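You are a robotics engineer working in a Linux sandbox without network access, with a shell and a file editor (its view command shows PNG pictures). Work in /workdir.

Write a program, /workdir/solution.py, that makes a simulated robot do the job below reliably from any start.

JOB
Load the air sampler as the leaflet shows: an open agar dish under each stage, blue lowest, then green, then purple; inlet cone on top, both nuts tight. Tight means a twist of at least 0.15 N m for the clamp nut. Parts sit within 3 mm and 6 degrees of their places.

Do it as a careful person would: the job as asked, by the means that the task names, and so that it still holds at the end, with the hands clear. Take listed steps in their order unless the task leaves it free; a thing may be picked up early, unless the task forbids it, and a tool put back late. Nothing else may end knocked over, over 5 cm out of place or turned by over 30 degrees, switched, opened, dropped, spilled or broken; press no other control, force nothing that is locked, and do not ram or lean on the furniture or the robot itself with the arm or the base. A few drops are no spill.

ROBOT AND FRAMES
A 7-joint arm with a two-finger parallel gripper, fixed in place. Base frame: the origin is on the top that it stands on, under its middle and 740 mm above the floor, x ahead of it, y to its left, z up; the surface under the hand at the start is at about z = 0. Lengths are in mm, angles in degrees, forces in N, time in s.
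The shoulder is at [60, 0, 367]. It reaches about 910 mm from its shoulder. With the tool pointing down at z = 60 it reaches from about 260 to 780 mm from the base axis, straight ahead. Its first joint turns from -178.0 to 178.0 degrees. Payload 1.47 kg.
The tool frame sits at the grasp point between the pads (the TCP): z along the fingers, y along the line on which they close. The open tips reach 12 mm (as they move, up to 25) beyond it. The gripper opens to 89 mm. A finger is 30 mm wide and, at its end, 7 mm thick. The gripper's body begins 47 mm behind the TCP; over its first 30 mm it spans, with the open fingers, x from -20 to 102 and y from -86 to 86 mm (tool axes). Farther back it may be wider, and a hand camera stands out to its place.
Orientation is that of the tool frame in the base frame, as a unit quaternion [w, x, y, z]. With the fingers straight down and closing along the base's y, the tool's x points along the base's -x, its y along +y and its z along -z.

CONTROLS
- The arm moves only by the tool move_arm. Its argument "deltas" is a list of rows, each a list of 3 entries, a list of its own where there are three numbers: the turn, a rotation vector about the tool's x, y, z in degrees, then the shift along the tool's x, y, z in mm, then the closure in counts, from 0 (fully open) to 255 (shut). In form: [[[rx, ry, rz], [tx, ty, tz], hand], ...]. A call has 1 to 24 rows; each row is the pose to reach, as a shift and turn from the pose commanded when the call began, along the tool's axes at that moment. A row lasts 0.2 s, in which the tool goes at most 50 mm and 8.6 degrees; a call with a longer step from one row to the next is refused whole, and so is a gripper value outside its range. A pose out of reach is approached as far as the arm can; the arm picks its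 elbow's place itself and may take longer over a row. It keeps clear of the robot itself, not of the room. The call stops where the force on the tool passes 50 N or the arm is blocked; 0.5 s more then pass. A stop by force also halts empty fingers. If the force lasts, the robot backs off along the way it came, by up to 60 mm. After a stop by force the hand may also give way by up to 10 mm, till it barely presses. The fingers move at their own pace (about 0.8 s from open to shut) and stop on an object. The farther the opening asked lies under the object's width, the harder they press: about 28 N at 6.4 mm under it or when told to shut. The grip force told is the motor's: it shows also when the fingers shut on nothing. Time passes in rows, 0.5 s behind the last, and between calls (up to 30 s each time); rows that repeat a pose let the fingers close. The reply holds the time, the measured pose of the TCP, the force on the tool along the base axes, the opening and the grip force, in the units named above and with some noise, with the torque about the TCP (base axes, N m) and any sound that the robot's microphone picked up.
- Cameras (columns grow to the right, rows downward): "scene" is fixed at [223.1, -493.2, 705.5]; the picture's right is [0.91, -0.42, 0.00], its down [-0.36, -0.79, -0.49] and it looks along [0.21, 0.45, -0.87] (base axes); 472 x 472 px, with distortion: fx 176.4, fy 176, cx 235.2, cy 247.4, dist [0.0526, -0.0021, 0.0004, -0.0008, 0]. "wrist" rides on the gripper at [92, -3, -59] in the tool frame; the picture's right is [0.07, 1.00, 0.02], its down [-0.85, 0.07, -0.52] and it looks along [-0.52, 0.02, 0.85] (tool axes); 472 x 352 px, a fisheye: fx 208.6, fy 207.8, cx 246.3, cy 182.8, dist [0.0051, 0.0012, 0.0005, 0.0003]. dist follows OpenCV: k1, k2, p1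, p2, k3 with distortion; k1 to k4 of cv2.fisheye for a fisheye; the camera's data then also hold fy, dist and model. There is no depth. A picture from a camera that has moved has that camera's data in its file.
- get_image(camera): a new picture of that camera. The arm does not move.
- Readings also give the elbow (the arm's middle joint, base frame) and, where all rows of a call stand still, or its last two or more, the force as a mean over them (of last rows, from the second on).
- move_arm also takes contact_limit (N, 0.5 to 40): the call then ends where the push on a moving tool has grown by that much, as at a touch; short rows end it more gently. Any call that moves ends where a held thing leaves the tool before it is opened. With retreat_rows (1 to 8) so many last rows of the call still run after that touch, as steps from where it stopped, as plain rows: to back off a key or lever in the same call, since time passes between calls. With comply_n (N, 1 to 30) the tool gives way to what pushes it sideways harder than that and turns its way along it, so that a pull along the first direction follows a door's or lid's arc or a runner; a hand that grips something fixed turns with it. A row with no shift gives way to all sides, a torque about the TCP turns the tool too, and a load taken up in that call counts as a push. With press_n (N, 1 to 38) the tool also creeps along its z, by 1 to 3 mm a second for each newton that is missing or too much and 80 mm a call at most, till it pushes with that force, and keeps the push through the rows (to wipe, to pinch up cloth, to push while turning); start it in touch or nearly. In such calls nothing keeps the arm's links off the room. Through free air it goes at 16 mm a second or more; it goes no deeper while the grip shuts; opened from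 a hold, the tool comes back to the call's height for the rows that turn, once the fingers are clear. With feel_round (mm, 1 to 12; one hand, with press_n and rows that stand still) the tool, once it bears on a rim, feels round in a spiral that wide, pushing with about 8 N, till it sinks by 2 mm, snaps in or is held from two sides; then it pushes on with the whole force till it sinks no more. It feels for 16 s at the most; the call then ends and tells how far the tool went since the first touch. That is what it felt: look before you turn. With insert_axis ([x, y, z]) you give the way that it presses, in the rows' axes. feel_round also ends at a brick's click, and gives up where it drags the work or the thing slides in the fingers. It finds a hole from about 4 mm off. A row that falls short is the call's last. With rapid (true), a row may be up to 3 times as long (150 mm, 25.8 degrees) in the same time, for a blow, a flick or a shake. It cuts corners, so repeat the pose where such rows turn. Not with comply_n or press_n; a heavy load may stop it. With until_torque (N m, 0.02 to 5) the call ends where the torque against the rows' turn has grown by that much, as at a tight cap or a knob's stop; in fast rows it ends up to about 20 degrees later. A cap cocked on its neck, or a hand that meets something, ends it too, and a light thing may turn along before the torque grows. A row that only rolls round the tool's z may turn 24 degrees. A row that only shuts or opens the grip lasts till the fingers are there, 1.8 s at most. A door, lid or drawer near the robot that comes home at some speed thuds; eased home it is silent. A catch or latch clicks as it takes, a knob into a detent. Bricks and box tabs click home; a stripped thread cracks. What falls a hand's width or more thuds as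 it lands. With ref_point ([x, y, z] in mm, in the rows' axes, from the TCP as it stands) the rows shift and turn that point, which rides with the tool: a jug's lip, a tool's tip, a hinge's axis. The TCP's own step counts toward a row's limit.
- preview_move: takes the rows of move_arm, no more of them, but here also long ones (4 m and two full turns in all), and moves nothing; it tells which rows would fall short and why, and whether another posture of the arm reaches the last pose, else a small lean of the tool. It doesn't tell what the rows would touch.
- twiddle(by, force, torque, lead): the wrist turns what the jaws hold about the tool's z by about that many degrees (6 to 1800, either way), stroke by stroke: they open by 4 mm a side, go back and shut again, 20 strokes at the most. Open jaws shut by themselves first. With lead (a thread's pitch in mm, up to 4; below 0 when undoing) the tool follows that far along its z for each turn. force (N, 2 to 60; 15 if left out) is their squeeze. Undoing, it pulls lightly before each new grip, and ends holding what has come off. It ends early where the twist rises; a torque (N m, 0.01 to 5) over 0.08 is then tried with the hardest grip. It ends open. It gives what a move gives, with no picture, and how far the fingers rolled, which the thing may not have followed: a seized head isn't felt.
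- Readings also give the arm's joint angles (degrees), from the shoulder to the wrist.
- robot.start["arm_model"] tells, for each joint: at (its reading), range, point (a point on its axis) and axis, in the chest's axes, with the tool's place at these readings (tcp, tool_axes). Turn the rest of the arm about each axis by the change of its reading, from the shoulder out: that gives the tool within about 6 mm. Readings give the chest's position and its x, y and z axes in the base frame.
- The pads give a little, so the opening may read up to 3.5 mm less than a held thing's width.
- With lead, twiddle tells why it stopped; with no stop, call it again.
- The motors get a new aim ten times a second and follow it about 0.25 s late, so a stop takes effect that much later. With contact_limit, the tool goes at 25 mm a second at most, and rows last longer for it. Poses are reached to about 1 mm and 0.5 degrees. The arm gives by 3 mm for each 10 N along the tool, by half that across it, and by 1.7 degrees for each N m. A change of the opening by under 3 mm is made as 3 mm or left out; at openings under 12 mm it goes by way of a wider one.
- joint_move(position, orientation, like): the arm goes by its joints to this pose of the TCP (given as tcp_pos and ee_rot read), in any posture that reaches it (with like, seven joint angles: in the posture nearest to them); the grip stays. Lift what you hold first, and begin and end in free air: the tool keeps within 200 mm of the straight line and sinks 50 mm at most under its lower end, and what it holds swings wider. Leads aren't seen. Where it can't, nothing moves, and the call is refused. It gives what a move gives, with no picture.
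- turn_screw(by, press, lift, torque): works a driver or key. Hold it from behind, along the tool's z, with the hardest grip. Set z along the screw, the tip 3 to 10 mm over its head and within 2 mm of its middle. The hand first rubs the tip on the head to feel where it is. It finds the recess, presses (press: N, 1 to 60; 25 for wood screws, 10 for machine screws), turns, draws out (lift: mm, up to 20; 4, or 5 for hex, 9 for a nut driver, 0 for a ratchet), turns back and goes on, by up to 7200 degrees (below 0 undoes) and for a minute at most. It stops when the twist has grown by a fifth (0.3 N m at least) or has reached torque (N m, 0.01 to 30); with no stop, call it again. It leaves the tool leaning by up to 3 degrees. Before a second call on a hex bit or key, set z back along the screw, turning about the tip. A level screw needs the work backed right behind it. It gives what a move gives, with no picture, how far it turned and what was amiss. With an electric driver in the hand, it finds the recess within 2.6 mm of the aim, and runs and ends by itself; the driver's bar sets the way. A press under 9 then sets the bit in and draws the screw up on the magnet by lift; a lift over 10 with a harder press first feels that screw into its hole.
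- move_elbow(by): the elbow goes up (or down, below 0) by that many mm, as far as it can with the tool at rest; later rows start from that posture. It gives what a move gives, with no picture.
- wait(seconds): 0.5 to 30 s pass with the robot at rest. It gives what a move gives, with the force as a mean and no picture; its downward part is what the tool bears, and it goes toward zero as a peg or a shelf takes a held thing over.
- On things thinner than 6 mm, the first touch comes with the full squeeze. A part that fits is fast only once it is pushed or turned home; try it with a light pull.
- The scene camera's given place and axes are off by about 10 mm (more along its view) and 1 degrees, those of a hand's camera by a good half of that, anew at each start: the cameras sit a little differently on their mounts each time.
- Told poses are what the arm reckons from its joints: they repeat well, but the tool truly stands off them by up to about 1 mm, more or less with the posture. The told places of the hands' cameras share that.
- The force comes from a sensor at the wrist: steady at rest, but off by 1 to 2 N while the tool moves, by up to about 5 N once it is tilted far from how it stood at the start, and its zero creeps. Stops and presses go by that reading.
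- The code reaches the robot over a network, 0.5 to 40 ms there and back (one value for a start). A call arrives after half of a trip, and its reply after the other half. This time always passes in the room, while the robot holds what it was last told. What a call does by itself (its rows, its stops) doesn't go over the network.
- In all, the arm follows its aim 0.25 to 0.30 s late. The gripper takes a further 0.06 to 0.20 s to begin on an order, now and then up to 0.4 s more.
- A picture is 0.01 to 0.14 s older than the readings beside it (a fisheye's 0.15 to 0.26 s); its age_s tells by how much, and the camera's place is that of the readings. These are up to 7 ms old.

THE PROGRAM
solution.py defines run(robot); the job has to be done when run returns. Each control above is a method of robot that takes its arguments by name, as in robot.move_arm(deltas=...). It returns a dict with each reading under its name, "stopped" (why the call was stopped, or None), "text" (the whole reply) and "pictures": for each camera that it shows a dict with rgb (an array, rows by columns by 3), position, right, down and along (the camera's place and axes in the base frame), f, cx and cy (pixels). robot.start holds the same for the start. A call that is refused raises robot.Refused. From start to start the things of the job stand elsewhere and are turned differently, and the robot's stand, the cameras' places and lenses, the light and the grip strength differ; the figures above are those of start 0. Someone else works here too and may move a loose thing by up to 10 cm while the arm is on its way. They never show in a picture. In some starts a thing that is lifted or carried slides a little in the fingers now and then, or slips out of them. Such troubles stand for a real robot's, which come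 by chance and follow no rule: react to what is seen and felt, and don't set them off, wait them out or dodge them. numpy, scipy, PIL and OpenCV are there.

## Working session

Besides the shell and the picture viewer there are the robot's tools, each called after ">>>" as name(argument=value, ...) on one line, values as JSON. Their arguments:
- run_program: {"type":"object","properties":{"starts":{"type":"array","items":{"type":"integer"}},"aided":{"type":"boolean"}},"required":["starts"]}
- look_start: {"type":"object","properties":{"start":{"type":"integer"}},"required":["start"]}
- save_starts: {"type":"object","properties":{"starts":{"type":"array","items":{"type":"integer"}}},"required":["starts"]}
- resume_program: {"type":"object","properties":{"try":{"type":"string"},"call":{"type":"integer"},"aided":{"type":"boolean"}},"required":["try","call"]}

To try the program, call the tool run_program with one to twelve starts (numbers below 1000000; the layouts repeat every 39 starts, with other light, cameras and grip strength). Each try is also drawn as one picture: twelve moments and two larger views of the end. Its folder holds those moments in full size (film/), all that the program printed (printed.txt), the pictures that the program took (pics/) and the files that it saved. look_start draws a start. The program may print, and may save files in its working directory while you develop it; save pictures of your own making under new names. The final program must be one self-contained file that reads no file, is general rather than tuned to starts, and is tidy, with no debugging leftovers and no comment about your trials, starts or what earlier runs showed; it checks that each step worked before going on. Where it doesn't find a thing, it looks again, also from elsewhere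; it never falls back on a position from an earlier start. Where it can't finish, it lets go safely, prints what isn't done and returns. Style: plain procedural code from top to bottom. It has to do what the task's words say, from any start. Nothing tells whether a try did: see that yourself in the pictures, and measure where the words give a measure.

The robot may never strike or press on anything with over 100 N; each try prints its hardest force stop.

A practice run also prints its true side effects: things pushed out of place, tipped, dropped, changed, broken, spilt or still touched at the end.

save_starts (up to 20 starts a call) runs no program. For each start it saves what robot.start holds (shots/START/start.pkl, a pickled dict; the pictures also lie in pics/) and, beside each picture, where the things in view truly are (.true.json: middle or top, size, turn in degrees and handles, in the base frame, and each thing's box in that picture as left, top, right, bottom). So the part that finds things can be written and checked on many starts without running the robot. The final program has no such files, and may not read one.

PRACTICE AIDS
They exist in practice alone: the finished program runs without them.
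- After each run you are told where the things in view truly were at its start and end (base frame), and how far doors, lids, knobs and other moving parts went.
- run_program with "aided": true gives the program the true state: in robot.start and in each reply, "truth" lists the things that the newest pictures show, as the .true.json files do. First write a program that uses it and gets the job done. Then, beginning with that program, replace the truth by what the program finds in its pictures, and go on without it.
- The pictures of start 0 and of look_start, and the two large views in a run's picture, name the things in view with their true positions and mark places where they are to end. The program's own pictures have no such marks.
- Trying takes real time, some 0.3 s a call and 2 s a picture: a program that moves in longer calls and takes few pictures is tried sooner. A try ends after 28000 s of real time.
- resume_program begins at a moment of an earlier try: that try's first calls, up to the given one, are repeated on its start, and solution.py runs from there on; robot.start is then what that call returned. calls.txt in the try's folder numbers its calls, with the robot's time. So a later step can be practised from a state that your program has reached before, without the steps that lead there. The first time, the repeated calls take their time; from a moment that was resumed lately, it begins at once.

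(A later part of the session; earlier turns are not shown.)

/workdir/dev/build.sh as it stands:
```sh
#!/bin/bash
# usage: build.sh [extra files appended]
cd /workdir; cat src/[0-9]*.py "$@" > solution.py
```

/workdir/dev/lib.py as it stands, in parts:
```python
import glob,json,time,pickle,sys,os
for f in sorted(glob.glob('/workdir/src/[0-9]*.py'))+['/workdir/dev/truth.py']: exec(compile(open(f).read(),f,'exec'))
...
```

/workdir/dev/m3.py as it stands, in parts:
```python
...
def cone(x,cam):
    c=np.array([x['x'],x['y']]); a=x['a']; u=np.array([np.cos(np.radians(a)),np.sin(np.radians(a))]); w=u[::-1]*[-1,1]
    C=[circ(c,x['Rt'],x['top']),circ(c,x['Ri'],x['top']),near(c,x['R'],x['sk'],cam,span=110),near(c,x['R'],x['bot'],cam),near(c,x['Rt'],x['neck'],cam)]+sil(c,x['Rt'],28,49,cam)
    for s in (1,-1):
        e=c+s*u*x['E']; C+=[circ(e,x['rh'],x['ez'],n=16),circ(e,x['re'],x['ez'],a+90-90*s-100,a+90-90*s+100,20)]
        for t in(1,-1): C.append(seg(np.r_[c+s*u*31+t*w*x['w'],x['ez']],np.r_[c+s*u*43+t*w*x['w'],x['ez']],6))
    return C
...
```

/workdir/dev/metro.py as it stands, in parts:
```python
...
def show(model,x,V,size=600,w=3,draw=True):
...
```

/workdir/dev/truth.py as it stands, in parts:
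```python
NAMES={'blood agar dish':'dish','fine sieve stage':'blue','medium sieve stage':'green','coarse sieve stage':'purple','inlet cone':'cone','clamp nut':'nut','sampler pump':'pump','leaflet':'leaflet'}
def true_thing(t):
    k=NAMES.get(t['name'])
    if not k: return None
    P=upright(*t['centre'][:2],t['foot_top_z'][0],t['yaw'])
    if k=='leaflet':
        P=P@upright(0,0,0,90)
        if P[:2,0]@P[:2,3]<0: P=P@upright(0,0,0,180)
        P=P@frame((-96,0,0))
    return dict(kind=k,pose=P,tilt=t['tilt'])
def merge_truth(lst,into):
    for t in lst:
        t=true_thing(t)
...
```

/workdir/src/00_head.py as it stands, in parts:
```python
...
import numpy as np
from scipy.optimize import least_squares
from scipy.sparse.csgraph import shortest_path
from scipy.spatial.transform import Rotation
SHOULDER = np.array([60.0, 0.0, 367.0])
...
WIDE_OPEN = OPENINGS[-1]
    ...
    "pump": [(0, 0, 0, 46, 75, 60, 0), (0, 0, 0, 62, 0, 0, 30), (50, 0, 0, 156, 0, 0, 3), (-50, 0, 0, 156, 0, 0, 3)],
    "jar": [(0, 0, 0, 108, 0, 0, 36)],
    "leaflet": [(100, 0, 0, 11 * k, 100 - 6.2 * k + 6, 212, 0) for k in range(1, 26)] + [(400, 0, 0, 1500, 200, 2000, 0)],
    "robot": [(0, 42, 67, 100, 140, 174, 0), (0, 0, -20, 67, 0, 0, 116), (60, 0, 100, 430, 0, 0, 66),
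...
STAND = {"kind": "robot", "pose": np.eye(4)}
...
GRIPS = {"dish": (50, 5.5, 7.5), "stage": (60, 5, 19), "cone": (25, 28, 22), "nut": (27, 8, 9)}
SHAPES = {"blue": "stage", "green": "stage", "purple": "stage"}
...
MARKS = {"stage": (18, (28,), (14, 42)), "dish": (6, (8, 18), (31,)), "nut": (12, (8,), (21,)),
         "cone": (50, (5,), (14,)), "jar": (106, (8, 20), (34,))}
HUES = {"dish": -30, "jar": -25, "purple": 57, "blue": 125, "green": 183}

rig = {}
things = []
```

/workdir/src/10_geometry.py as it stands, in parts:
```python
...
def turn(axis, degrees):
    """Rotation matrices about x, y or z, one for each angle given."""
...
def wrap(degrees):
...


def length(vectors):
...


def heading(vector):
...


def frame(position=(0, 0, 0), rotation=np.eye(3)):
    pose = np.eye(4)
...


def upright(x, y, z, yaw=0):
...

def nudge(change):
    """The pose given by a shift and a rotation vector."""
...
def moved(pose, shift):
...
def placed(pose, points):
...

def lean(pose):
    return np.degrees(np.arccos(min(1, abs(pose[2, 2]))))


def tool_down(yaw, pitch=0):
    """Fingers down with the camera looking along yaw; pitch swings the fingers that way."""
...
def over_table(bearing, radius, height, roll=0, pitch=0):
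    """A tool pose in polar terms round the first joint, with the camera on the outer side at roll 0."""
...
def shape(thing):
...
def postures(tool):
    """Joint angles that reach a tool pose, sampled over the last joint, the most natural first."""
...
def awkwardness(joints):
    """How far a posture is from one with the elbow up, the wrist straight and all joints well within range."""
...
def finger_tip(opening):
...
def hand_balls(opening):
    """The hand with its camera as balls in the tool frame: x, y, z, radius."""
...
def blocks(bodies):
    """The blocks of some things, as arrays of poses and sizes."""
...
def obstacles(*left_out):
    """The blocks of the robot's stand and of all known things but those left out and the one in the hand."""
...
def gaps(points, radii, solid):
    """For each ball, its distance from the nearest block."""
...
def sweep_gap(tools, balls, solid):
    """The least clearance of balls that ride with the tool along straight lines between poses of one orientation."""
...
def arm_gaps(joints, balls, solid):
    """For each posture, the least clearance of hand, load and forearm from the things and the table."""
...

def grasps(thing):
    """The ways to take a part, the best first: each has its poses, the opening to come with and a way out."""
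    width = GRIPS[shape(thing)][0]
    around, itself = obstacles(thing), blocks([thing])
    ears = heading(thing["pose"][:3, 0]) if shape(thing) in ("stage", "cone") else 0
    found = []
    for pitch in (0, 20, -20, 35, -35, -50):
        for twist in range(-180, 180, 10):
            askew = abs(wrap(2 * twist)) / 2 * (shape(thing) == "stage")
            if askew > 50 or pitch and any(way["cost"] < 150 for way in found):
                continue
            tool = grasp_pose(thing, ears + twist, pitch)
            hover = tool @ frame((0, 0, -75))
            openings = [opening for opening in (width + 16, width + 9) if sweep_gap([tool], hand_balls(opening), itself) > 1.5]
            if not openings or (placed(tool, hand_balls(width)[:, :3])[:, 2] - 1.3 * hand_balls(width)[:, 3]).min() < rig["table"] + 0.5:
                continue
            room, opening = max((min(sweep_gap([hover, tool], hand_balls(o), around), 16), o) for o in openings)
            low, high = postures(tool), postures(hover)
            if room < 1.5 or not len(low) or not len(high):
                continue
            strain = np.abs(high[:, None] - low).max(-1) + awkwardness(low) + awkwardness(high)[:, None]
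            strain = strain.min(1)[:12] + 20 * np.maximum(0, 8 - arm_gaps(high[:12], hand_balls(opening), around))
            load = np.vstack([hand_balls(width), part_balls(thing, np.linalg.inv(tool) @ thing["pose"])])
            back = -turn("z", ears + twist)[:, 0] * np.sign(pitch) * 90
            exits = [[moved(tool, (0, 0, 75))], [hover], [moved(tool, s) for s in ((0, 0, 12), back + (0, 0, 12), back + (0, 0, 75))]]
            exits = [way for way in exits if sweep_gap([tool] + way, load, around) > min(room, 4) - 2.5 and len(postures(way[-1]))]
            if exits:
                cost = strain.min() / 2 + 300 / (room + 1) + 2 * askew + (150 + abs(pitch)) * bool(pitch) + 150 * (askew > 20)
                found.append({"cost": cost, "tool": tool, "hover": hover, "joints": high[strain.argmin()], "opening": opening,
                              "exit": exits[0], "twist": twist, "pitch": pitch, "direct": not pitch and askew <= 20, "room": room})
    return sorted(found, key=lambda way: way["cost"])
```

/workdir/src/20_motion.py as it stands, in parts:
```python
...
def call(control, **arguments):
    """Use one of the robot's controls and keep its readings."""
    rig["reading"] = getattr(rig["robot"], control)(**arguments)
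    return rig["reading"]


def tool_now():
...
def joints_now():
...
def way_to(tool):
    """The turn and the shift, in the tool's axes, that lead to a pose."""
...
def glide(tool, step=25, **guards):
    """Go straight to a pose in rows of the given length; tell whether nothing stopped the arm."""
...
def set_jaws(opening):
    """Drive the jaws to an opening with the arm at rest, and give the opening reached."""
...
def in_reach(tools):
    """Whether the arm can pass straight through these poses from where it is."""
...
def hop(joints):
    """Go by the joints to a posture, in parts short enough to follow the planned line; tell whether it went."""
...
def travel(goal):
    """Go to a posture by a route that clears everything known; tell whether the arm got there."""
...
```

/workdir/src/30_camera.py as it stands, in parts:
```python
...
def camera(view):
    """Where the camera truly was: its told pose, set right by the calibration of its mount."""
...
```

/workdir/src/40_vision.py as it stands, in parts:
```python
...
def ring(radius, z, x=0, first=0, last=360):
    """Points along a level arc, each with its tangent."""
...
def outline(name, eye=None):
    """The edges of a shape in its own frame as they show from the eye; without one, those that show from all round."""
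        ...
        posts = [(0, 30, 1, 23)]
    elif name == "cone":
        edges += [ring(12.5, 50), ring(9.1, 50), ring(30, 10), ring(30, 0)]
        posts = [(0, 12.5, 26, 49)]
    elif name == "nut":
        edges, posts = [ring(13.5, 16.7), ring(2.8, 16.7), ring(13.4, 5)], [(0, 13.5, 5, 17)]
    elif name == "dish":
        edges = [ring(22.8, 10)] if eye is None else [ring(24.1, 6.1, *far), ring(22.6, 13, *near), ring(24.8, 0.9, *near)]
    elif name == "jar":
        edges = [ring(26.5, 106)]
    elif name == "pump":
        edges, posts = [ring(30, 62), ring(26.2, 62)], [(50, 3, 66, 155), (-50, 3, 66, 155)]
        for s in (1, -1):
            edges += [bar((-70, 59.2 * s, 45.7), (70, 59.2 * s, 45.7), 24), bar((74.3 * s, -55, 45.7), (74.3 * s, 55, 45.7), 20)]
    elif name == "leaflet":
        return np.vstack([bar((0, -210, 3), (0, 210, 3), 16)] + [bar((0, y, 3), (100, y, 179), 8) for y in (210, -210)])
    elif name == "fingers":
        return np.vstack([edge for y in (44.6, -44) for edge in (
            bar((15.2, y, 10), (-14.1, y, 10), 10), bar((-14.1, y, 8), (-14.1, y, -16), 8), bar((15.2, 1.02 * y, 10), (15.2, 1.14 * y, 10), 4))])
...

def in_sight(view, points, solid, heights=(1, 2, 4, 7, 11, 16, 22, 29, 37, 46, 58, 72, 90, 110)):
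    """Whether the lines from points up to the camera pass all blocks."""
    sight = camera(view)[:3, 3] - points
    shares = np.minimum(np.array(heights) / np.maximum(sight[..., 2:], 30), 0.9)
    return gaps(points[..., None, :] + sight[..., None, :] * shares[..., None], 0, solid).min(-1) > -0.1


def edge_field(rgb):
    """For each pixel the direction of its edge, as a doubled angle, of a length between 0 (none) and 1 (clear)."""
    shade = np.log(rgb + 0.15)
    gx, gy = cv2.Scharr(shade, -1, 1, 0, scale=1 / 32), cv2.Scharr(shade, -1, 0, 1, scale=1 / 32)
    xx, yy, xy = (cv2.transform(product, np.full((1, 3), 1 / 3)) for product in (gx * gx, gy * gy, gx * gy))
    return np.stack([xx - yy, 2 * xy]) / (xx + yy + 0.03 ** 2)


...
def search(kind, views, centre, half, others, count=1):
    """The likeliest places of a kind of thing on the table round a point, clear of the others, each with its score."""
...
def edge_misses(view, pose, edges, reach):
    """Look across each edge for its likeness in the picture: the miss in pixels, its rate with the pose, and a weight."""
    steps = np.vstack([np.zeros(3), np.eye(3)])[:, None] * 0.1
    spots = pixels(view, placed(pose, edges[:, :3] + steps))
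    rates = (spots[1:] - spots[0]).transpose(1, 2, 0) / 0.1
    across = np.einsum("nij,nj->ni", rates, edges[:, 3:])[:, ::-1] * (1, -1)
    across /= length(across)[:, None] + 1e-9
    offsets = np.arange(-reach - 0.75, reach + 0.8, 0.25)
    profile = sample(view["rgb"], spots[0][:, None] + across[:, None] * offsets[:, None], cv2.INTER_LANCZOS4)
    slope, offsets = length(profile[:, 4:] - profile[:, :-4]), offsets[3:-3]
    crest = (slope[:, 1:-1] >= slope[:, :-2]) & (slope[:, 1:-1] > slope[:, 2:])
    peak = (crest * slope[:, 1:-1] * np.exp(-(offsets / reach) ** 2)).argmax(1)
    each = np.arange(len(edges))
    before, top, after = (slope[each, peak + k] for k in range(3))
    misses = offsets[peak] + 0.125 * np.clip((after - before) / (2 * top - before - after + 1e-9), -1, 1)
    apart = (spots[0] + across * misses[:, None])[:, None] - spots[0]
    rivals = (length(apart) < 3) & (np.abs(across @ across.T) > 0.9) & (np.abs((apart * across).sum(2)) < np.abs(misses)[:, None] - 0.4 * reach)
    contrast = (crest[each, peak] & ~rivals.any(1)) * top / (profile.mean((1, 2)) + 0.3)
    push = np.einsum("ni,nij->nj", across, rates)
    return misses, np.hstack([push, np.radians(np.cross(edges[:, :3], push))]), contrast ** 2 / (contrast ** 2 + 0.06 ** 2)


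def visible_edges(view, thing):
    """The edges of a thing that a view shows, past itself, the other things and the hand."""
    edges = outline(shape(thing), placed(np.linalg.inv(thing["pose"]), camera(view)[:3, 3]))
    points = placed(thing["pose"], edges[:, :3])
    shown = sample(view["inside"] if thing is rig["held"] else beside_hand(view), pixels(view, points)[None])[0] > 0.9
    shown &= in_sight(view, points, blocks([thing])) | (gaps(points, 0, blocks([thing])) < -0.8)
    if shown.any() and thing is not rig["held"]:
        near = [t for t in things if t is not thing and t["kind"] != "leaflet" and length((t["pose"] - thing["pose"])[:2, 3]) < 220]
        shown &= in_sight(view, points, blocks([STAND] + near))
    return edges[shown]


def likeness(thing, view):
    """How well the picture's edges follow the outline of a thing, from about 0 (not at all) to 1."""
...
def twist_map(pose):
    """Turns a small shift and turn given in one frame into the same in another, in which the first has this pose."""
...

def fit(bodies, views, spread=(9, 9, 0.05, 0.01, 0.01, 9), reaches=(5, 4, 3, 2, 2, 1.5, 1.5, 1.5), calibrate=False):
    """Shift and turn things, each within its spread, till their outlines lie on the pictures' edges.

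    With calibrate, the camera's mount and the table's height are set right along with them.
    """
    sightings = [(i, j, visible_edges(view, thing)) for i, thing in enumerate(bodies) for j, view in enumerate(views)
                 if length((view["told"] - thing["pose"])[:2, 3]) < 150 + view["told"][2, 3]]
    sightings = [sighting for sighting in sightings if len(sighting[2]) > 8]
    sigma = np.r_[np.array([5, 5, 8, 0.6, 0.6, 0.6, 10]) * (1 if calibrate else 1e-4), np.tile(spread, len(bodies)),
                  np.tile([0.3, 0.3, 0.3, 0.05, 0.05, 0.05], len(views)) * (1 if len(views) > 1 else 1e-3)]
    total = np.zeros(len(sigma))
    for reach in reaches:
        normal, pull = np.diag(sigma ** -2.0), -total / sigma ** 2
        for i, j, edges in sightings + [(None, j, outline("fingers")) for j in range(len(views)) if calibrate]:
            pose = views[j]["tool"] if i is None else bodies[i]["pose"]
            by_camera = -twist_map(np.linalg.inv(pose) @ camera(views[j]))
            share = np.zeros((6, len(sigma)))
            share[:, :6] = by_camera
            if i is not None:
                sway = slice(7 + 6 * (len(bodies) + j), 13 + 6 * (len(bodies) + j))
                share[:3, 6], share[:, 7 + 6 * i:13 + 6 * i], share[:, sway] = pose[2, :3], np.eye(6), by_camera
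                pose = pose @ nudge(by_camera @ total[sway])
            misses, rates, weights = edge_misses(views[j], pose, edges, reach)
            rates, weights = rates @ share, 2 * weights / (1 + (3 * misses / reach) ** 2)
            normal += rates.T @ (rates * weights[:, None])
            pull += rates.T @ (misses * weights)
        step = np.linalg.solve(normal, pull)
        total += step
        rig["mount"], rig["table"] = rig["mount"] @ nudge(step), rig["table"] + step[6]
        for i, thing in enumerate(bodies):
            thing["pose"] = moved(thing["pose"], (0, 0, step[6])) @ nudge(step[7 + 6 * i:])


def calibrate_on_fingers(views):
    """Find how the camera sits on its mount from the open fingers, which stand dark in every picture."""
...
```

```bash
cd /workdir && python3 - <<'E'
import re
def sub(f,a,b):
    s=open(f).read(); assert s.count(a)==1,(f,a,s.count(a)); open(f,'w').write(s.replace(a,b))
sub('src/00_head.py',"from scipy.optimize import least_squares\n","")
sub('dev/lib.py',"import glob,json","from scipy.optimize import least_squares\nimport glob,json")
sub('src/00_head.py','''rig = {}
''','''# What stands on the table: how many, and the least score that counts as a find from afar.
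STOCK = {"pump": (1, 0.25), "leaflet": (1, 0.3), "blue": (1, 0.45), "green": (1, 0.45), "purple": (1, 0.45),
         "cone": (1, 0.55), "dish": (3, 0.8), "nut": (2, 0.55), "jar": (1, 0.6)}

# The parts in the order of loading: the place along the pump's x, the height at which each meets the rods
# or its seat's rim, and the height at which it comes to rest. From there a nut is screwed down onto the cone.
STACK = [("dish", 0, 62, 58), ("blue", 0, 149, 62), ("dish", 0, 86, 82), ("green", 0, 149, 86), ("dish", 0, 110, 106),
         ("purple", 0, 149, 110), ("cone", 0, 156, 134), ("nut", 50, 156, 150), ("nut", -50, 156, 150)]
THREAD = 6
OVER_RODS = 176

rig = {}
''')
# posture choice shared by taking and placing
sub('src/10_geometry.py','''def grasps(thing):''','''def best_descent(hover, tool, balls, solid):
    """The posture at a hover pose from which the arm goes down most easily, and how hard that is; None if it cannot."""
    low, high = postures(tool), postures(hover)[:12]
    if not len(low) or not len(high):
        return None
    strain = (np.abs(high[:, None] - low).max(-1) + awkwardness(low)).min(1) + awkwardness(high)
    strain += 20 * np.maximum(0, 8 - arm_gaps(high, balls, solid))
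    return {"joints": high[strain.argmin()], "cost": strain.min() / 2, "hover": hover, "tool": tool}


def grasps(thing):''')
s=open('src/10_geometry.py').read()
a=s.index("            low, high = postures(tool), postures(hover)\n"); b=s.index("            load = np.vstack")
s=s[:a]+'''            way = best_descent(hover, tool, hand_balls(opening), around) if room >= 1.5 else None
            if not way:
                continue
'''+s[b:]
a=s.index("            exits = [way for way in exits"); b=s.index("    return sorted(found, key")
s=s[:a]+'''            exits = [out for out in exits if sweep_gap([tool] + out, load, around) > min(room, 4) - 2.5 and len(postures(out[-1]))]
            if exits:
                way["cost"] += 300 / (room + 1) + 2 * askew + (150 + abs(pitch)) * bool(pitch) + 150 * (askew > 20)
                found.append({**way, "opening": opening, "exit": exits[0], "direct": not pitch and askew <= 20})
'''+s[b:]
open('src/10_geometry.py','w').write(s)

sub('src/20_motion.py','''    """Use one of the robot's controls and keep its readings."""
    rig["reading"] = getattr(rig["robot"], control)(**arguments)
''','''    """Use one of the robot's controls and keep its readings; a held part goes along, unless the grip has lost it."""
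    rig["reading"] = getattr(rig["robot"], control)(**arguments)
    if rig["held"]:
        rig["held"]["pose"] = tool_now() @ rig["in hand"]
        if rig["reading"]["grasp_force"] < 5:
            rig["held"] = None
''')
v='src/40_vision.py'
sub(v,"heights=(1, 2, 4, 7, 11, 16, 22, 29, 37, 46, 58, 72, 90, 110)","heights=(1, 2, 4, *range(7, 170, 6))")
sub(v,'''def edge_field(rgb):''','''def past_hand(view, points):
    """Whether the lines from the camera to points pass the hand."""
    balls, eye = hand_balls(view["opening"]), camera(view)[:3, 3]
    centres, sight = placed(view["tool"], balls[:, :3]) - eye, points - eye
    shares = np.minimum(sight @ centres.T / length(sight)[:, None] ** 2, 1)
    return (length(centres - sight[:, None] * shares[..., None]) > balls[:, 3]).all(1)


def edge_field(rgb):''')
sub(v,'''    if shown.any() and thing is not rig["held"]:
        near = [t for t in things if t is not thing and t["kind"] != "leaflet" and length((t["pose"] - thing["pose"])[:2, 3]) < 220]
        shown &= in_sight(view, points, blocks([STAND] + near))
    return edges[shown]''','''    near = [t for t in things if t is not thing and t["kind"] != "leaflet" and apart(t["pose"], thing["pose"]) < 220]
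    return edges[shown][in_sight(view, points[shown], blocks([STAND] + near)) & past_hand(view, points[shown])]''')
sub(v,'''    apart = (spots[0] + across * misses[:, None])[:, None] - spots[0]
    rivals = (length(apart) < 3) & (np.abs(across @ across.T) > 0.9) & (np.abs((apart * across).sum(2))''','''    between = (spots[0] + across * misses[:, None])[:, None] - spots[0]
    rivals = (length(between) < 3) & (np.abs(across @ across.T) > 0.9) & (np.abs((between * across).sum(2))''')
sub(v,'''reaches=(5, 4, 3, 2, 2, 1.5, 1.5, 1.5), calibrate=False):
    """Shift and turn things, each within its spread, till their outlines lie on the pictures' edges.

''','''reaches=(5, 4, 3, 2, 2, 1.5, 1.5, 1.5), pivot=np.eye(4), calibrate=False):
    """Shift and turn things till their outlines lie on the pictures' edges.

    The spread tells how far they may be off along and about the axes of the pivot, a pose in their own frames.
''')
sub(v,'''length((view["told"] - thing["pose"])[:2, 3]) <''','''apart(view["told"], thing["pose"]) <''')
sub(v,"pose[2, :3], np.eye(6), by_camera","pose[2, :3], twist_map(pivot), by_camera")
sub(v,'''@ nudge(step[7 + 6 * i:])''','''@ pivot @ nudge(step[7 + 6 * i:]) @ np.linalg.inv(pivot)''')
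sub('src/10_geometry.py','''def lean(pose):''','''def apart(pose, other):
    return length((pose - other)[:2, 3])


def lean(pose):''')
E
cat > src/50_knowing.py <<'E'


# ---------------------------------------------------------------- knowing where things are

def loose(*kinds):
    """The things of these kinds that stand on the table."""
    return [t for t in things if t["kind"] in kinds and "seat" not in t and t is not rig["held"]]


def follow_pump():
    for thing in things:
        if "seat" in thing:
            thing["pose"] = loose("pump")[0]["pose"] @ thing["seat"]


def rise():
    """Go straight up, and then in over the middle of the table."""
    glide(moved(tool_now(), (0, 0, 380 - tool_now()[2, 3])), 45)
    home = over_table(heading(tool_now()[:3, 3] - SHOULDER), 340, 380)
    glide(frame(home[:3, 3], tool_now()[:3, :3]), 45)
    hop(postures(home)[0])


def tour():
    """Take pictures all along the table, from other places each time."""
    set_jaws(WIDE_OPEN)
    shift = 13 * rig["tours"] % 40
    rig["tours"] += 1
    stops = [(b, 340, 0) for b in range(-120, 81, 40)] + [(b, 400, -25) for b in range(80, -61, -35)]
    return [look() for bearing, radius, pitch in stops
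            if travel(postures(over_table(bearing + shift, radius + shift, 330 - shift, 0, pitch))[0])]


def take_stock(views):
    """Search the pictures for all things that are not known yet."""
    for kind, (count, least) in STOCK.items():
        for _ in range(count - sum(t["kind"] == kind for t in things)):
            things.extend(t for t in search(kind, views, *TABLE, things) if t["score"] > least)


def survey():
    """Calibrate the camera and find the things; tell whether the pump is among them."""
    rise()
    for _ in range(3):
        views = tour()
        things.clear()
        calibrate_on_fingers(views)
        fit([t for kind in SHAPES for t in search(kind, views, *TABLE, [])], views, calibrate=True)
        take_stock(views)
        fit(loose("pump", "cone", "nut"), views, calibrate=True)
        fit(loose("dish", *SHAPES), views)
        if loose("pump") and measure_pump():
            return True
    return False


def measure_pump():
    """Look at the pump from all sides, which also sets the camera's mount and the table's height right."""
    pump = loose("pump")[0]
    set_jaws(WIDE_OPEN)
    height = 215 + 25 * any("seat" in t for t in things)
    stops = [postures(pump["pose"] @ frame((0, 0, height), tool_down(yaw)))[:1] for yaw in range(0, 360, 90)]
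    stops = [joints[0] for joints in stops if len(joints) and arm_gaps(joints, hand_balls(WIDE_OPEN), obstacles())[0] > 20]
    views = [look() for joints in sorted(stops, key=lambda joints: joints[6]) if travel(joints)]
    if not views or not recognise(pump, views[-1]):
        return False
    for _ in range(2):
        fit([pump], views, calibrate=True)
    for thing in loose(*STOCK):
        thing["pose"][2, 3] = rig["table"]
    follow_pump()
    return True


def recognise(thing, view):
    """Fit a thing on the table where it was last known, or else find it nearby; tell whether it shows."""
    known = thing["pose"]
    thing["pose"] = upright(*known[:2, 3], rig["table"], heading(known[:3, 0]))
    fit([thing], [view], reaches=(7, 5, 4, 3, 2, 2, 1.5, 1.5))
    if likeness(thing, view) > 0.45:
        return True
    finds = [(1.25 if thing["kind"] == "cone" else 1.0, known)]
    for found in search(thing["kind"], [view], known[:2, 3], 190, [t for t in things if t is not thing and "seat" not in t], 5):
        thing["pose"] = found["pose"]
        fit([thing], [view], reaches=(7, 5, 4, 3, 2, 2, 1.5, 1.5))
        finds.append((found["score"] + likeness(thing, view), thing["pose"]))
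    thing["pose"] = max(finds, key=lambda find: find[0])[1]
    return thing["pose"] is not known


def check_neighbours(thing, view):
    """Follow up the parts round a thing that a picture shows well, since anyone may have moved them."""
    for other in loose(*GRIPS, *SHAPES):
        if other is not thing and apart(other["pose"], view["told"]) < 1.1 * view["told"][2, 3]:
            if len(visible_edges(view, other)) >= 0.9 * len(outline(shape(other))):
                recognise(other, view)


def find_again(thing):
    """Look for a part from higher up, from several sides; forget it if it does not show."""
    set_jaws(WIDE_OPEN)
    place = thing["pose"][:3, 3] - SHOULDER
    thing["pose"] = upright(*thing["pose"][:2, 3], rig["table"], heading(thing["pose"][:3, 0]))
    for roll in (0, 70, -70):
        stops = [postures(over_table(heading(place), radius, 220, roll))[:1] for radius in range(int(max(length(place[:2]), 280)), 250, -30)]
        stops = [joints[0] for joints in stops if len(joints) and arm_gaps(joints, hand_balls(WIDE_OPEN), obstacles())[0] > 20]
        if stops and travel(stops[0]):
            view = look()
            check_neighbours(thing, view)
            if recognise(thing, view):
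                return
    things[:] = [t for t in things if t is not thing]
E
cat > src/60_handling.py <<'E'


# ---------------------------------------------------------------- taking and setting down

def pick(thing):
    """Take a part from the table and lift it; give the way it was taken, or None if it is not in the hand."""
    planned = thing["pose"]
    for way in grasps(thing)[:8]:
        set_jaws(way["opening"])
        if not travel(way["joints"]):
            continue
        view = look()
        check_neighbours(thing, view)
        if not recognise(thing, view):
            find_again(thing)
            return None
        change = thing["pose"] @ np.linalg.inv(planned)
        hover, tool, *out = (change @ pose for pose in (way["hover"], way["tool"], *way["exit"]))
        if apart(tool, way["tool"]) > 12 or abs(heading(change[:3, 0])) > 12:
            return None
        if sweep_gap([hover, tool], hand_balls(way["opening"]), obstacles(thing)) < 1:
            return None
        if in_reach([tool] + out):
            return way if grip(thing, view, hover, tool, out) else None
    find_again(thing)
    return None


def grip(thing, first_view, hover, tool, out):
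    """Go down round a part, with a last look on the way, close on it and bring it out; tell whether it is held."""
    width, seen = GRIPS[shape(thing)][0], thing["pose"]
    glide(tool @ frame((0, 0, -60)))
    glide(tool @ frame((0, 0, -GRIPS[shape(thing)][2] - 12)), 5, contact_limit=5)
    view = look()
    if recognise(thing, view) and apart(thing["pose"], seen) < 4:
        fit([thing], [first_view, view], (3, 3, 0.6, 0.01, 0.01, 3), (3, 2, 2, 1.5, 1.5))
        change = thing["pose"] @ np.linalg.inv(seen)
        glide(change @ tool @ frame((0, 0, -6)), 4, contact_limit=5)
        glide(change @ tool, 2, contact_limit=4)
        if length(way_to(change @ tool)[1]) < 2.5:
            opening = rig["opening"]
            if abs(set_jaws(width - (5 if thing["kind"] == "dish" else 8)) - width + 1) < 3 and rig["reading"]["grasp_force"] > 8:
                hold(thing)
                if all(glide(change @ pose, 15) for pose in out) and rig["held"]:
                    return True
            let_go(opening)
    glide(hover)
    return False


def hold(thing):
    """Note that a part is in the hand, drawn to the middle by the fingers."""
    in_hand = np.linalg.inv(tool_now()) @ thing["pose"]
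    rig.update({"held": thing, "in hand": moved(in_hand, (0, -in_hand[1, 3], 0))})


def let_go(opening):
    rig["held"] = None
    set_jaws(opening)


def see_in_hand(view):
    """Find how the held part sits between the fingers, also after it has slid or swung; tell whether it shows."""
    thing = rig["held"]
    if not thing:
        return False
    pads = view["tool"] @ frame((0, 0, finger_tip(view["opening"]) - GRIPS[shape(thing)][2] / 2))
    known, fits = thing["pose"], []
    slips = [(0, 0, 0)] + [(x, z, swing) for x in (0, -4, 4) for z in (0, 4, 8) for swing in (0, -10, 10)]
    for x, z, swing in slips:
        thing["pose"] = pads @ nudge([x, 0, z, 0, swing, 0]) @ np.linalg.inv(pads) @ known
        spread = (3, 0.2, 3, 0.5, 8, 4) if fits else (0.5, 0.15, 0.3, 0.2, 0.5, 2)
        fit([thing], [view], spread, (8, 6, 4, 3, 2, 2, 1.5) if fits else (4, 3, 2, 2, 1.5), np.linalg.inv(thing["pose"]) @ pads)
        fits.append((likeness(thing, view) + 0.06 * (not fits), thing["pose"]))
        if len(fits) > 1 and max(score for score, _ in fits) > 0.5:
            break
    score, pose = max(fits, key=lambda found: found[0])
    thing["pose"] = pose if score > 0.3 else known
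    rig["in hand"] = np.linalg.inv(view["tool"]) @ thing["pose"]
    return score > 0.3


def carry(targets, lift):
    """Bring the held part to a height over the handiest of some poses; give that pose, or None."""
    balls, solid, ways = hand_balls(GRIPS[shape(rig["held"])][0] + 10), obstacles(), []
    for target in targets:
        tool = target @ np.linalg.inv(rig["in hand"])
        room = sweep_gap([moved(tool, (0, 0, lift)), moved(tool, (0, 0, 6))], balls, solid)
        way = best_descent(moved(tool, (0, 0, lift)), tool, balls, solid) if room > 1 else None
        if way:
            ways.append((way["cost"] + 600 / (min(room, 16) + 1), way, target))
    for _, way, target in sorted(ways, key=lambda found: found[0])[:5]:
        if rig["held"] and travel(way["joints"]) and rig["held"] and in_reach([way["tool"]]):
            return target
    return None


def lower(target, height, step, force, gain=1.0):
    """Bring the held part to a height over a pose, or into touch before that; give the height that it reached.

    The gain is the share of its sideways miss that is made good on the way.
    """
    tool = moved(target, (0, 0, height)) @ np.linalg.inv(rig["in hand"])
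    straight = moved(tool_now(), (0, 0, (tool - tool_now())[2, 3]))
    miss = np.linalg.inv(straight) @ tool
    glide(straight @ nudge(gain * np.r_[miss[:3, 3], Rotation.from_matrix(miss[:3, :3]).as_rotvec(degrees=True)]), step, contact_limit=force)
    return (tool_now() @ rig["in hand"] - target)[2, 3]


def free_places():
    """Places on the table amid the things but clear of them, where a part can be taken from straight above."""
    points = np.array([over_table(b, r, rig["table"])[:3, 3] for b in range(-100, 101, 3) for r in range(290, 580, 20)])
    inside = np.array([cv2.pointPolygonTest(rig["work area"], point[:2].tolist(), True) for point in points])
    merit = np.minimum(gaps(points + (0, 0, 8), 0, obstacles()), 115) + np.minimum(inside - 30, 0) - length(points - tool_now()[:3, 3]) / 25
    places = []
    for _ in range(3):
        places.append(points[merit.argmax()])
        merit[length(points - places[-1]) < 60] = -np.inf
    return places


def park():
    """Stand the held part on a free place of the table and draw the hand back."""
    thing = rig["held"]
    for place in free_places():
        target = carry([upright(*place, yaw) for yaw in range(0, 360, 20)], 70) if rig["held"] else None
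        if target is None:
            continue
        view = look()
        see_in_hand(view)
        check_neighbours(thing, view)
        if rig["held"] and lower(target, 8, 5, 4) < 10 and lower(target, -5, 1.5, 3) < 6:
            let_go(GRIPS[shape(thing)][0] + 16)
            glide(tool_now() @ frame((0, 0, -75)))
            thing["pose"] = target
            return
        lower(target, 70, 25, 20)


def approach(target, entry):
    """Come down to just over the height at which the held part meets its seat, ever closer to the target's line."""
    for above, gain in ((12, 1), (8, 0.8), (5.5, 0.6), (3.5, 0.6), (2, 0.6)):
        height = lower(target, entry + above, 5 if above > 10 else 2, 4, gain)
        if not rig["held"] or height > entry + above + 2.5:
            return False
        if above < 8 and apart(rig["held"]["pose"], target) < 0.3:
            break
    return True


def slide_home(target, entry):
    """Lower the held part into its seat by touch, giving way to what pushes it sideways; tell whether it got there."""
    if entry > 10:
        if lower(target, entry - 6, 1, 3, 0) > entry - 4:
            return False
        for _ in range(4):
            if not rig["held"] or lower(target, 4, 4, 6, 0) < 6:
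                break
            glide(moved(tool_now(), np.multiply(rig["reading"]["wrist_force"], (0.15, 0.15, 0))))
    return bool(rig["held"]) and abs(lower(target, -4, 1, 4, 0)) < 2.2


def insert(along, entry, rest):
    """Set the held part into its seat on the sampler and keep hold of it; tell whether it sits there."""
    thing, pump = rig["held"], loose("pump")[0]
    yaws = range(0, 360, 180 if shape(thing) in ("stage", "cone") else 5)
    target = carry([pump["pose"] @ upright(along, 0, rest, yaw) for yaw in yaws], OVER_RODS - rest)
    if target is None:
        return False
    seat = np.linalg.inv(pump["pose"]) @ target
    for offset in [(0, 0, 0)] * 2 + [*turn("z", [0, 180, 60, 240, 120, 300])[:, :, 0] * 1.4]:
        view = look()
        if not see_in_hand(view) or not pump_in_place(view):
            return False
        target = pump["pose"] @ frame(offset) @ seat
        if approach(target, entry - rest) and slide_home(target, entry - rest):
            see_in_hand(look())
            if rig["held"] and lean(thing["pose"]) < 4 and abs((thing["pose"] - target)[2, 3]) < 2.5:
                thing["seat"] = seat
                return True
        glide(moved(tool_now(), (0, 0, (pump["pose"] - thing["pose"])[2, 3] + OVER_RODS)), 8)
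    return False


def pump_in_place(view):
    """Whether the pump stands where it was measured; a small shift is followed."""
    pump = loose("pump")[0]
    known = pump["pose"]
    fit([pump], [view])
    shift = np.linalg.inv(known) @ pump["pose"]
    off, shows = length(shift[:2, 3]) + abs(heading(shift[:3, 0])), likeness(pump, view) > 0.3
    if off < 1.5 or not shows:
        pump["pose"] = known
    follow_pump()
    return shows


def tighten(nut):
    """Screw down the nut that the fingers hold on its rod; tell whether it is tight on the cone."""
    rig["held"] = None
    rolled = 0
    for _ in range(5):
        reply = call("twiddle", by=1800, lead=1, torque=0.25)
        rig["opening"] = reply["opening"]
        rolled += reply["fingers rolled"]
        if reply["stopped"]:
            break
    nut["seat"] = moved(nut["seat"], (0, 0, -THREAD))
    return "rose to the torque" in str(reply["stopped"]) and rolled > 360 * (THREAD - 2)


def withdraw():
    """Lift the open hand straight off the sampler."""
    follow_pump()
    glide(moved(tool_now(), (0, 0, 12)), 5, contact_limit=8)
    glide(moved(tool_now(), (0, 0, rig["table"] + 235 - tool_now()[2, 3])))
E
cat > src/70_job.py <<'E'


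# ---------------------------------------------------------------- the job

def load(kind, along, entry, rest):
    """Fetch a part of this kind and fit it to the sampler; tell whether that worked."""
    for _ in range(12):
        if not loose(kind):
            take_stock(tour())
            continue
        thing = min(loose(kind), key=lambda t: 200 * t.get("tries", 0) + apart(t["pose"], loose("pump")[0]["pose"]))
        way = pick(thing)
        if not way:
            thing["tries"] = thing.get("tries", 0) + 1
            continue
        see_in_hand(look())
        if rig["held"] and way["direct"] and insert(along, entry, rest):
            done = True
            if kind == "nut":
                done = tighten(thing)
            else:
                let_go(GRIPS[shape(thing)][0] + 12)
            withdraw()
            look()
            return done
        if rig["held"]:
            park()
        else:
            find_again(thing)
    return False


def run(robot):
    things.clear()
    rig.update(robot=robot, reading=robot.start, opening=WIDE_OPEN, held=None, table=-5.0, mount=np.eye(4), tours=0)
    if not survey():
        print("Not done: the pump was not found, so nothing is loaded.")
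        return
    rig["work area"] = cv2.convexHull(np.float32([t["pose"][:2, 3] for t in [STAND] + things if t["kind"] != "jar"]))
    for done, step in enumerate(STACK):
        if not load(*step):
            print("Not done:", ", ".join(kind for kind, *_ in STACK[done:]))
            return
E
python3 - <<'E'
s=open('/workdir/src/00_head.py').read()
s=s.replace('''# What stands on the table: how many, and the least score that counts as a find from afar.
''','''# The middle and half extent of the area that is searched, and what stands there: how many, and the least score of a find.
TABLE = (340, 50), (580, 780)
''')
open('/workdir/src/00_head.py','w').write(s)
E
cat > dev/trace.py <<'E'


# ======== development trace (never part of the final file)
import pickle, time, traceback
np.set_printoptions(suppress=True, precision=1, linewidth=200)
LOG=[]; DEPTH=[0]; NCALL=[0]; TRUE={}
def _v(T): return np.r_[T[:3,3],Rotation.from_matrix(T[:3,:3]).as_rotvec(degrees=True)]
def _p(T): return f"{T[:3,3]} y{heading(T[:3,0]):.1f} l{lean(T):.1f}"
def say(*a): print(f"{NCALL[0]:4d} {rig['reading']['time']:6.1f} "+'  '*DEPTH[0]+' '.join(str(x) for x in a))
def _s(x):
    if isinstance(x,dict):
        if 'kind' in x: return x['kind']+'@'+_p(x['pose'])
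        if 'rgb' in x: return f"view{x.get('n')}"
        if 'cost' in x: return f"way cost{x['cost']:.0f} lean{lean(x['tool']):.0f} direct={x.get('direct')}"
    if isinstance(x,np.ndarray): return _p(x) if x.shape==(4,4) else str(x)
    if isinstance(x,(list,tuple)): return f'[{len(x)}]'
    if isinstance(x,float): return f'{x:.2f}'
    return str(x)
def traced(name,before=False,extra=None,args=True,only=None):
    if name not in globals(): return
    f=globals()[name]
    def g(*a,**k):
        s=name+'('+(', '.join(map(_s,a[:args if type(args)==int else 9])) if args else '')+')'
        if before: say(s)
        DEPTH[0]+=1
        try: r=f(*a,**k)
        finally: DEPTH[0]-=1
        if only is None or only(r): say(name if before else s,'->',_s(r),extra(*a) if extra else '')
        return r
    globals()[name]=g
class Spy:
    def __init__(s,r): s.r=r; s.start=r.start; s.Refused=r.Refused
    def __getattr__(s,n):
        def f(**k):
            NCALL[0]+=1
            try: r=getattr(s.r,n)(**k)
            except s.r.Refused as e: say('!REFUSED',n,str(e)[:90]); raise
            odd=[l for l in r['text'].split('\n') if l and l.split(':')[0] not in('time','tcp_pos','ee_rot','wrist_force','mean force','moment','opening','grasp_force','joint angles','elbow','chest position','chest axes',"joints allow a turn about the tool's z of")]
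            if n=='get_image':
                LOG.append(dict(pic=r['pictures']['wrist'],tool=tool_now(),opening=rig['reading']['opening'],truth=r.get('truth'),q=joints_now(),call=NCALL[0],tag=' '.join(x.name for x in traceback.extract_stack() if x.name in NAMED),
                    state=pickle.loads(pickle.dumps((things,{k:v for k,v in rig.items() if k not in('robot','reading')})))))
                for t in r.get('truth') or []:
                    if t['tilt']>6 and t['name']!='leaflet' and not rig['held']: say('!TRUE TILT',t['name'],t['centre'],t['tilt'])
            elif odd and n!='preview_move' and not (len(odd)==1 and 'by as much as was asked' in odd[0]): say('!',n,' | '.join(odd)[:260],r.get('tcp_pos'),'op',r.get('opening'),'g',r.get('grasp_force'))
            return r
        return f
NAMED='survey measure_pump find_again pick grip park insert load tighten tour withdraw seated final_check'.split()
_look=look
def look():
    v=_look(); v['n']=len(LOG)-1; return v
def _true(thing):
    c=[t for t in map(true_thing,LOG[-1]['truth'] or []) if t and t['kind']==thing['kind']]
    if not c: return ''
    t=min(c,key=lambda t:length((t['pose']-thing['pose'])[:3,3]))
    return f"ERR{(thing['pose']-t['pose'])[:3,3]} yaw{wrap(2*(heading(thing['pose'][:3,0])-heading(t['pose'][:3,0])))/2*(thing['kind'] not in('dish','nut')):.1f} tilt{t['tilt']}"
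def _F(): return f"F{rig['reading']['wrist_force']} M{rig['reading']['moment']} g{rig['reading']['grasp_force']}"+(' STOP' if rig['reading']['stopped'] else '')
for n in('load','pick','park','insert','find_again','tighten','survey','final_check'): traced(n,True)
traced('grip',args=1,extra=lambda *a:f"op{rig['reading']['opening']} "+_F())
traced('measure_pump',extra=lambda:f"{_s(loose('pump')[0])} {_true(loose('pump')[0])} mount{np.round(_v(rig['mount']),2).tolist()} table{rig['table']:.1f}")
traced('take_stock',extra=lambda v:' '.join(f"{t['kind']}{t['pose'][:2,3].round().astype(int)}{t['score']:.2f}" for t in things))
traced('recognise',extra=lambda t,v:f"{_p(t['pose'])} like{likeness(t,v):.2f} {_true(t)}")
traced('see_in_hand',extra=lambda v,*a:f"{rig['in hand'][:3,3]} swing{np.degrees(rig['in hand'][:2,2])} like{likeness(rig['held'],v):.2f} {_true(rig['held'])}" if rig['held'] else 'EMPTY')
traced('seated',extra=lambda t,v,*a:f"like{likeness(t,v):.2f} {_true(t)}")
def _pf(v):
    p=loose('pump')[0]; k=p['pose']; fit([p],[v]); s=f"off{np.round(_v(np.linalg.inv(k)@p['pose'])[[0,1,5]],2).tolist()} like{likeness(p,v):.2f} {_true(p)}"; p['pose']=k; return s
traced('pump_in_place',extra=_pf)
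traced('carry',args=False)
traced('travel',only=lambda r:not r)
traced('in_reach',only=lambda r:not r)
traced('lower',args=False,extra=lambda T,h,*a:f"of {h} miss{(tool_now()@rig['in hand']-T)[:2,3]} "+_F())
_run=run
def run(robot):
    t0=time.process_time()
    try: _run(Spy(robot))
    finally:
        say('END cpu',round(time.process_time()-t0),'pictures',len(LOG)); pickle.dump(LOG,open('log.pkl','wb'))
E
dev/build.sh dev/truth.py dev/trace.py && python3 -c "exec(open('solution.py').read())" && wc solution.py
```

```text
 1186  7564 58178 solution.py
```

>>> run_program(starts=[1], aided=true)

```text
start 1: the program ran to its end; ended at 243 s after 152 calls; force stops 0; side effects: none; picture: runs/010_start1/film.png
truly, at the start (base frame, mm): blood agar dish middle [300.0, 347.0, -1.0], turned 119.0 degrees; fine sieve stage middle [394.0, -23.0, 5.0], turned -62.0 degrees; blood agar dish middle [85.0, 550.0, -1.0], turned 132.0 degrees; medium sieve stage middle [191.0, -289.0, 5.0], turned -118.0 degrees; blood agar dish middle [238.0, 423.0, -1.0], turned 70.0 degrees; coarse sieve stage middle [174.0, -5.0, 5.0], turned -59.0 degrees; inlet cone middle [373.0, -223.0, 18.0], turned -71.0 degrees; clamp nut middle [231.0, 548.0, 1.0], turned -67.0 degrees; clamp nut middle [331.0, 535.0, 1.0], turned -22.0 degrees; sampler pump middle [306.0, 169.0, 71.0], turned -73.0 degrees; leaflet middle [504.0, 211.0, 125.0], turned -73.0 degrees
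truly, at the end (base frame, mm): blood agar dish middle [300.0, 347.0, -1.0], turned 119.0 degrees; fine sieve stage middle [394.0, -23.0, 5.0], turned -62.0 degrees; blood agar dish middle [85.0, 550.0, -1.0], turned 132.0 degrees; medium sieve stage middle [191.0, -289.0, 5.0], turned -118.0 degrees; blood agar dish middle [238.0, 423.0, -1.0], turned 70.0 degrees; coarse sieve stage middle [174.0, -5.0, 5.0], turned -59.0 degrees; inlet cone middle [373.0, -223.0, 18.0], turned -71.0 degrees; clamp nut middle [231.0, 548.0, 1.0], turned -67.0 degrees; clamp nut middle [331.0, 535.0, 1.0], turned -22.0 degrees; sampler pump middle [306.0, 169.0, 71.0], turned -73.0 degrees; leaflet middle [504.0, 211.0, 125.0], turned -73.0 degrees
   0    0.0 survey()
  40   42.8   take_stock([11]) -> None pump[307 170]0.69 leaflet[412 186]0.69 blue[394 -22]0.99 green[ 193 -289]0.92 purple[178  -4]0.60 cone[ 373 -223]1.01 dish[238 425]1.38 dish[301 347]1.38 dish[ 85 548]1.16 nut[229 548]1.09 nut[328 536]1.08 jar[100 518]0.69
  54   86.4     recognise(pump@[307. 170.  -5.] y108.0 l0.0, view14) -> False [307. 170.  -5.] y108.0 l0.0 like0.00 ERR[1. 1. 2.] yaw1.0 tilt0
  54   86.4   measure_pump() -> False pump@[307. 170.  -5.] y108.0 l0.0 ERR[1. 1. 2.] yaw1.0 tilt0 mount[-0.97, 4.76, -1.44, 0.32, 0.13, 0.09] table-5.0
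  89  122.2   take_stock([11]) -> None pump[307 173]0.66 leaflet[412 186]0.66 blue[397 -22]1.00 green[ 193 -289]0.94 purple[178  -4]0.54 cone[ 376 -223]1.00 dish[301 350]1.36 dish[238 425]1.36 dish[ 85 551]1.24 nut[331 536]1.07 nut[229 548]1.02
 103  166.2     recognise(pump@[307. 173.  -5.] y108.0 l0.0, view29) -> False [307. 173.  -5.] y108.0 l0.0 like0.00 ERR[1. 4. 2.] yaw1.0 tilt0
 103  166.2   measure_pump() -> False pump@[307. 173.  -5.] y108.0 l0.0 ERR[1. 4. 2.] yaw1.0 tilt0 mount[-0.51, 4.86, -1.57, 0.43, -0.05, 0.2] table-5.0
 138  200.6   take_stock([11]) -> None pump[307 173]0.65 leaflet[412 186]0.65 blue[394 -22]1.00 green[ 193 -289]0.93 purple[178  -4]0.56 cone[ 376 -223]0.98 dish[301 347]1.36 dish[238 425]1.35 dish[ 85 551]1.31 nut[331 536]1.06 nut[229 548]1.06
 152  243.0     recognise(pump@[307. 173.  -5.] y108.0 l0.0, view44) -> False [307. 173.  -5.] y108.0 l0.0 like0.00 ERR[1. 4. 2.] yaw1.0 tilt0
 152  243.0   measure_pump() -> False pump@[307. 173.  -5.] y108.0 l0.0 ERR[1. 4. 2.] yaw1.0 tilt0 mount[-0.83, 4.82, -1.52, 0.36, 0.06, 0.14] table-5.0
 152  243.0 survey -> False 
Not done: the pump was not found, so nothing is loaded.
 152  243.0 END cpu 83 pictures 45
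```

```bash
cd /workdir && cat > dev/ed.py <<'E'
import glob
def sub(f,a,b):
    f=glob.glob('/workdir/src/'+f+'*')[0] if f[0].isdigit() else '/workdir/'+f
    s=open(f).read(); assert s.count(a)==1,(f,a,s.count(a)); open(f,'w').write(s.replace(a,b))
def redef(f,name,new):
    f=glob.glob('/workdir/src/'+f+'*')[0]; s=open(f).read()+'\n\n'; a=s.index('def '+name+'('); b=s.index('\n\n\n',a)
    open(f,'w').write((s[:a]+(new.strip('\n')+s[b:] if new else s[b+3:])).rstrip('\n')+'\n')
E
cd dev && python3 - <<'E'
from ed import *
sub('40',"np.minimum(sight @ centres.T / length(sight)[:, None] ** 2, 1)","np.clip(sight @ centres.T / length(sight)[:, None] ** 2, 0.2, 1)")
sub('40','''    elif name == "jar":
        edges = [ring(26.5, 106)]
''','')
sub('00','''    "jar": [(0, 0, 0, 108, 0, 0, 36)],
''','')
sub('00',''',
         "cone": (50, (5,), (14,)), "jar": (106, (8, 20), (34,))}''',''', "cone": (50, (5,), (14,))}''')
sub('00','"jar": -25, ','')
sub('00',', "jar": (1, 0.6)','')
sub('70',' if t["kind"] != "jar"','')
E
cd ..; dev/build.sh dev/truth.py dev/trace.py
```

```text
(no output)
```

>>> run_program(starts=[1], aided=true)

```text
start 1: the program ran to its end; ended at 917 s after 601 calls; force stops 0; side effects: none; picture: runs/011_start1/film.png
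truly, at the start (base frame, mm): blood agar dish middle [300.0, 347.0, -1.0], turned 119.0 degrees; fine sieve stage middle [394.0, -23.0, 5.0], turned -62.0 degrees; blood agar dish middle [85.0, 550.0, -1.0], turned 132.0 degrees; medium sieve stage middle [191.0, -289.0, 5.0], turned -118.0 degrees; blood agar dish middle [238.0, 423.0, -1.0], turned 70.0 degrees; coarse sieve stage middle [174.0, -5.0, 5.0], turned -59.0 degrees; inlet cone middle [373.0, -223.0, 18.0], turned -71.0 degrees; clamp nut middle [231.0, 548.0, 1.0], turned -67.0 degrees; clamp nut middle [331.0, 535.0, 1.0], turned -22.0 degrees; sampler pump middle [306.0, 169.0, 71.0], turned -73.0 degrees; leaflet middle [504.0, 211.0, 125.0], turned -73.0 degrees
truly, at the end (base frame, mm): fine sieve stage middle [307.0, 170.0, 67.0], turned 107.0 degrees; medium sieve stage middle [306.0, 170.0, 91.0], turned -73.0 degrees; coarse sieve stage middle [307.0, 169.0, 115.0], turned 107.0 degrees; inlet cone middle [305.0, 173.0, 156.0], turned -73.0 degrees; clamp nut middle [231.0, 548.0, 1.0], turned -67.0 degrees; clamp nut middle [292.0, 218.0, 143.0], turned 26.0 degrees; sampler pump middle [306.0, 170.0, 71.0], turned -73.0 degrees; leaflet middle [504.0, 211.0, 125.0], turned -73.0 degrees
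load -> True 
 567  690.2 load(nut, 50, 156, 150)
 567  690.2   pick(nut@[330.2 537.   -7. ] y0.2 l0.0)
 571  696.6     recognise(nut@[229.5 548.4  -7. ] y4.6 l0.0, view91) -> True [229.7 548.5  -7. ] y4.5 l0.0 like0.80 ERR[-1.3  0.5  0. ] yaw0.0 tilt0
 571  696.6     recognise(nut@[330.2 537.   -7. ] y0.2 l0.0, view91) -> True [329.9 536.1  -7. ] y3.2 l0.0 like0.81 ERR[-1.1  1.1  0. ] yaw0.0 tilt0
 576  701.3       recognise(nut@[329.9 536.1  -7. ] y3.2 l0.0, view92) -> True [329.8 536.1  -7. ] y-0.6 l0.0 like0.83 ERR[-1.2  1.1  0. ] yaw0.0 tilt0
 580  707.1     grip(nut@[329.9 536.1  -7. ] y3.2 l0.0) -> True op26.4 F[1.2, 0.6, -1.1] M[-0.11, 0.19, 0.0] g16.9
 580  707.1   pick -> way cost24 lean0 direct=True 
 582  708.1   see_in_hand(view93) -> True [-1.  -0.1 32.8] swing[-0.4  0.2] like0.70 ERR[-0.7  0.2  0.5] yaw0.0 tilt1
 582  708.1   insert(50, 156, 150)
 584  710.9     carry() -> [291.6 217.7 143.1] y22.0 l0.0 
 586  711.9     see_in_hand(view94) -> True [-1.   0.  32.9] swing[-0.5  0.2] like0.62 ERR[-0.3  0.8  0.2] yaw0.0 tilt0
 586  711.9     pump_in_place(view94) -> True off[0.57, -0.35, 0.07] like0.72 ERR[0.4 1.5 0.1] yaw0.0 tilt0
 587  713.1     lower() -> 17.55 of 18 miss[0.4 0.1] F[1.3, 0.6, -0.7] M[-0.09, 0.19, 0.0] g16.2
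 588  714.0     lower() -> 13.95 of 14 miss[-0.4  0.2] F[1.0, 0.7, -0.7] M[-0.12, 0.16, 0.0] g17.0
 589  714.9     lower() -> 11.45 of 11.5 miss[-0.3 -0.1] F[1.1, 0.7, -0.8] M[-0.11, 0.17, 0.01] g16.5
 590  715.7     lower() -> 9.46 of 9.5 miss[-0.2 -0.4] F[1.0, 0.8, -0.6] M[-0.12, 0.14, 0.0] g16.9
 591  716.4     lower() -> 8.35 of 8 miss[ 0.6 -0.1] F[1.0, 0.6, -0.7] M[-0.1, 0.15, 0.0] g16.7
 592  718.9     lower() -> 0.05 of -4 miss[-0.2 -0.2] F[0.8, 0.5, -0.4] M[-0.1, 0.17, -0.01] g16.5 STOP
 594  720.0     see_in_hand(view95) -> True [-0.8  0.  33.2] swing[-0.7  0.2] like0.52 ERR[-0.6  0.7 -0.2] yaw0.0 tilt0
 594  720.0   insert -> True 
 594  720.0   tighten(nut@[291.4 217.7 142.8] y21.6 l0.4)
 595  720.0     ! twiddle fingers rolled: 1120.0 | strokes: 7 [291.9, 217.9, 172.8] op 40.5 g 0.1
 596  783.0     ! twiddle fingers rolled: 900.0 | strokes: 6 [291.7, 217.8, 169.6] op 38.1 g 0.1
 597  843.1     ! twiddle fingers rolled: 771.0 | strokes: 7 | stopped: it turns too hard, or the strokes slip, at about 0.24 N m [291.8, 218.4, 167.6] op 38.1 g 0.0
 597  913.9   tighten -> False 
 601  917.0   !TRUE TILT inlet cone [305.0, 173.0, 156.0] 9
 601  917.0 load -> False 
Not done: nut, nut
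 601  917.0 END cpu 62 pictures 97
```

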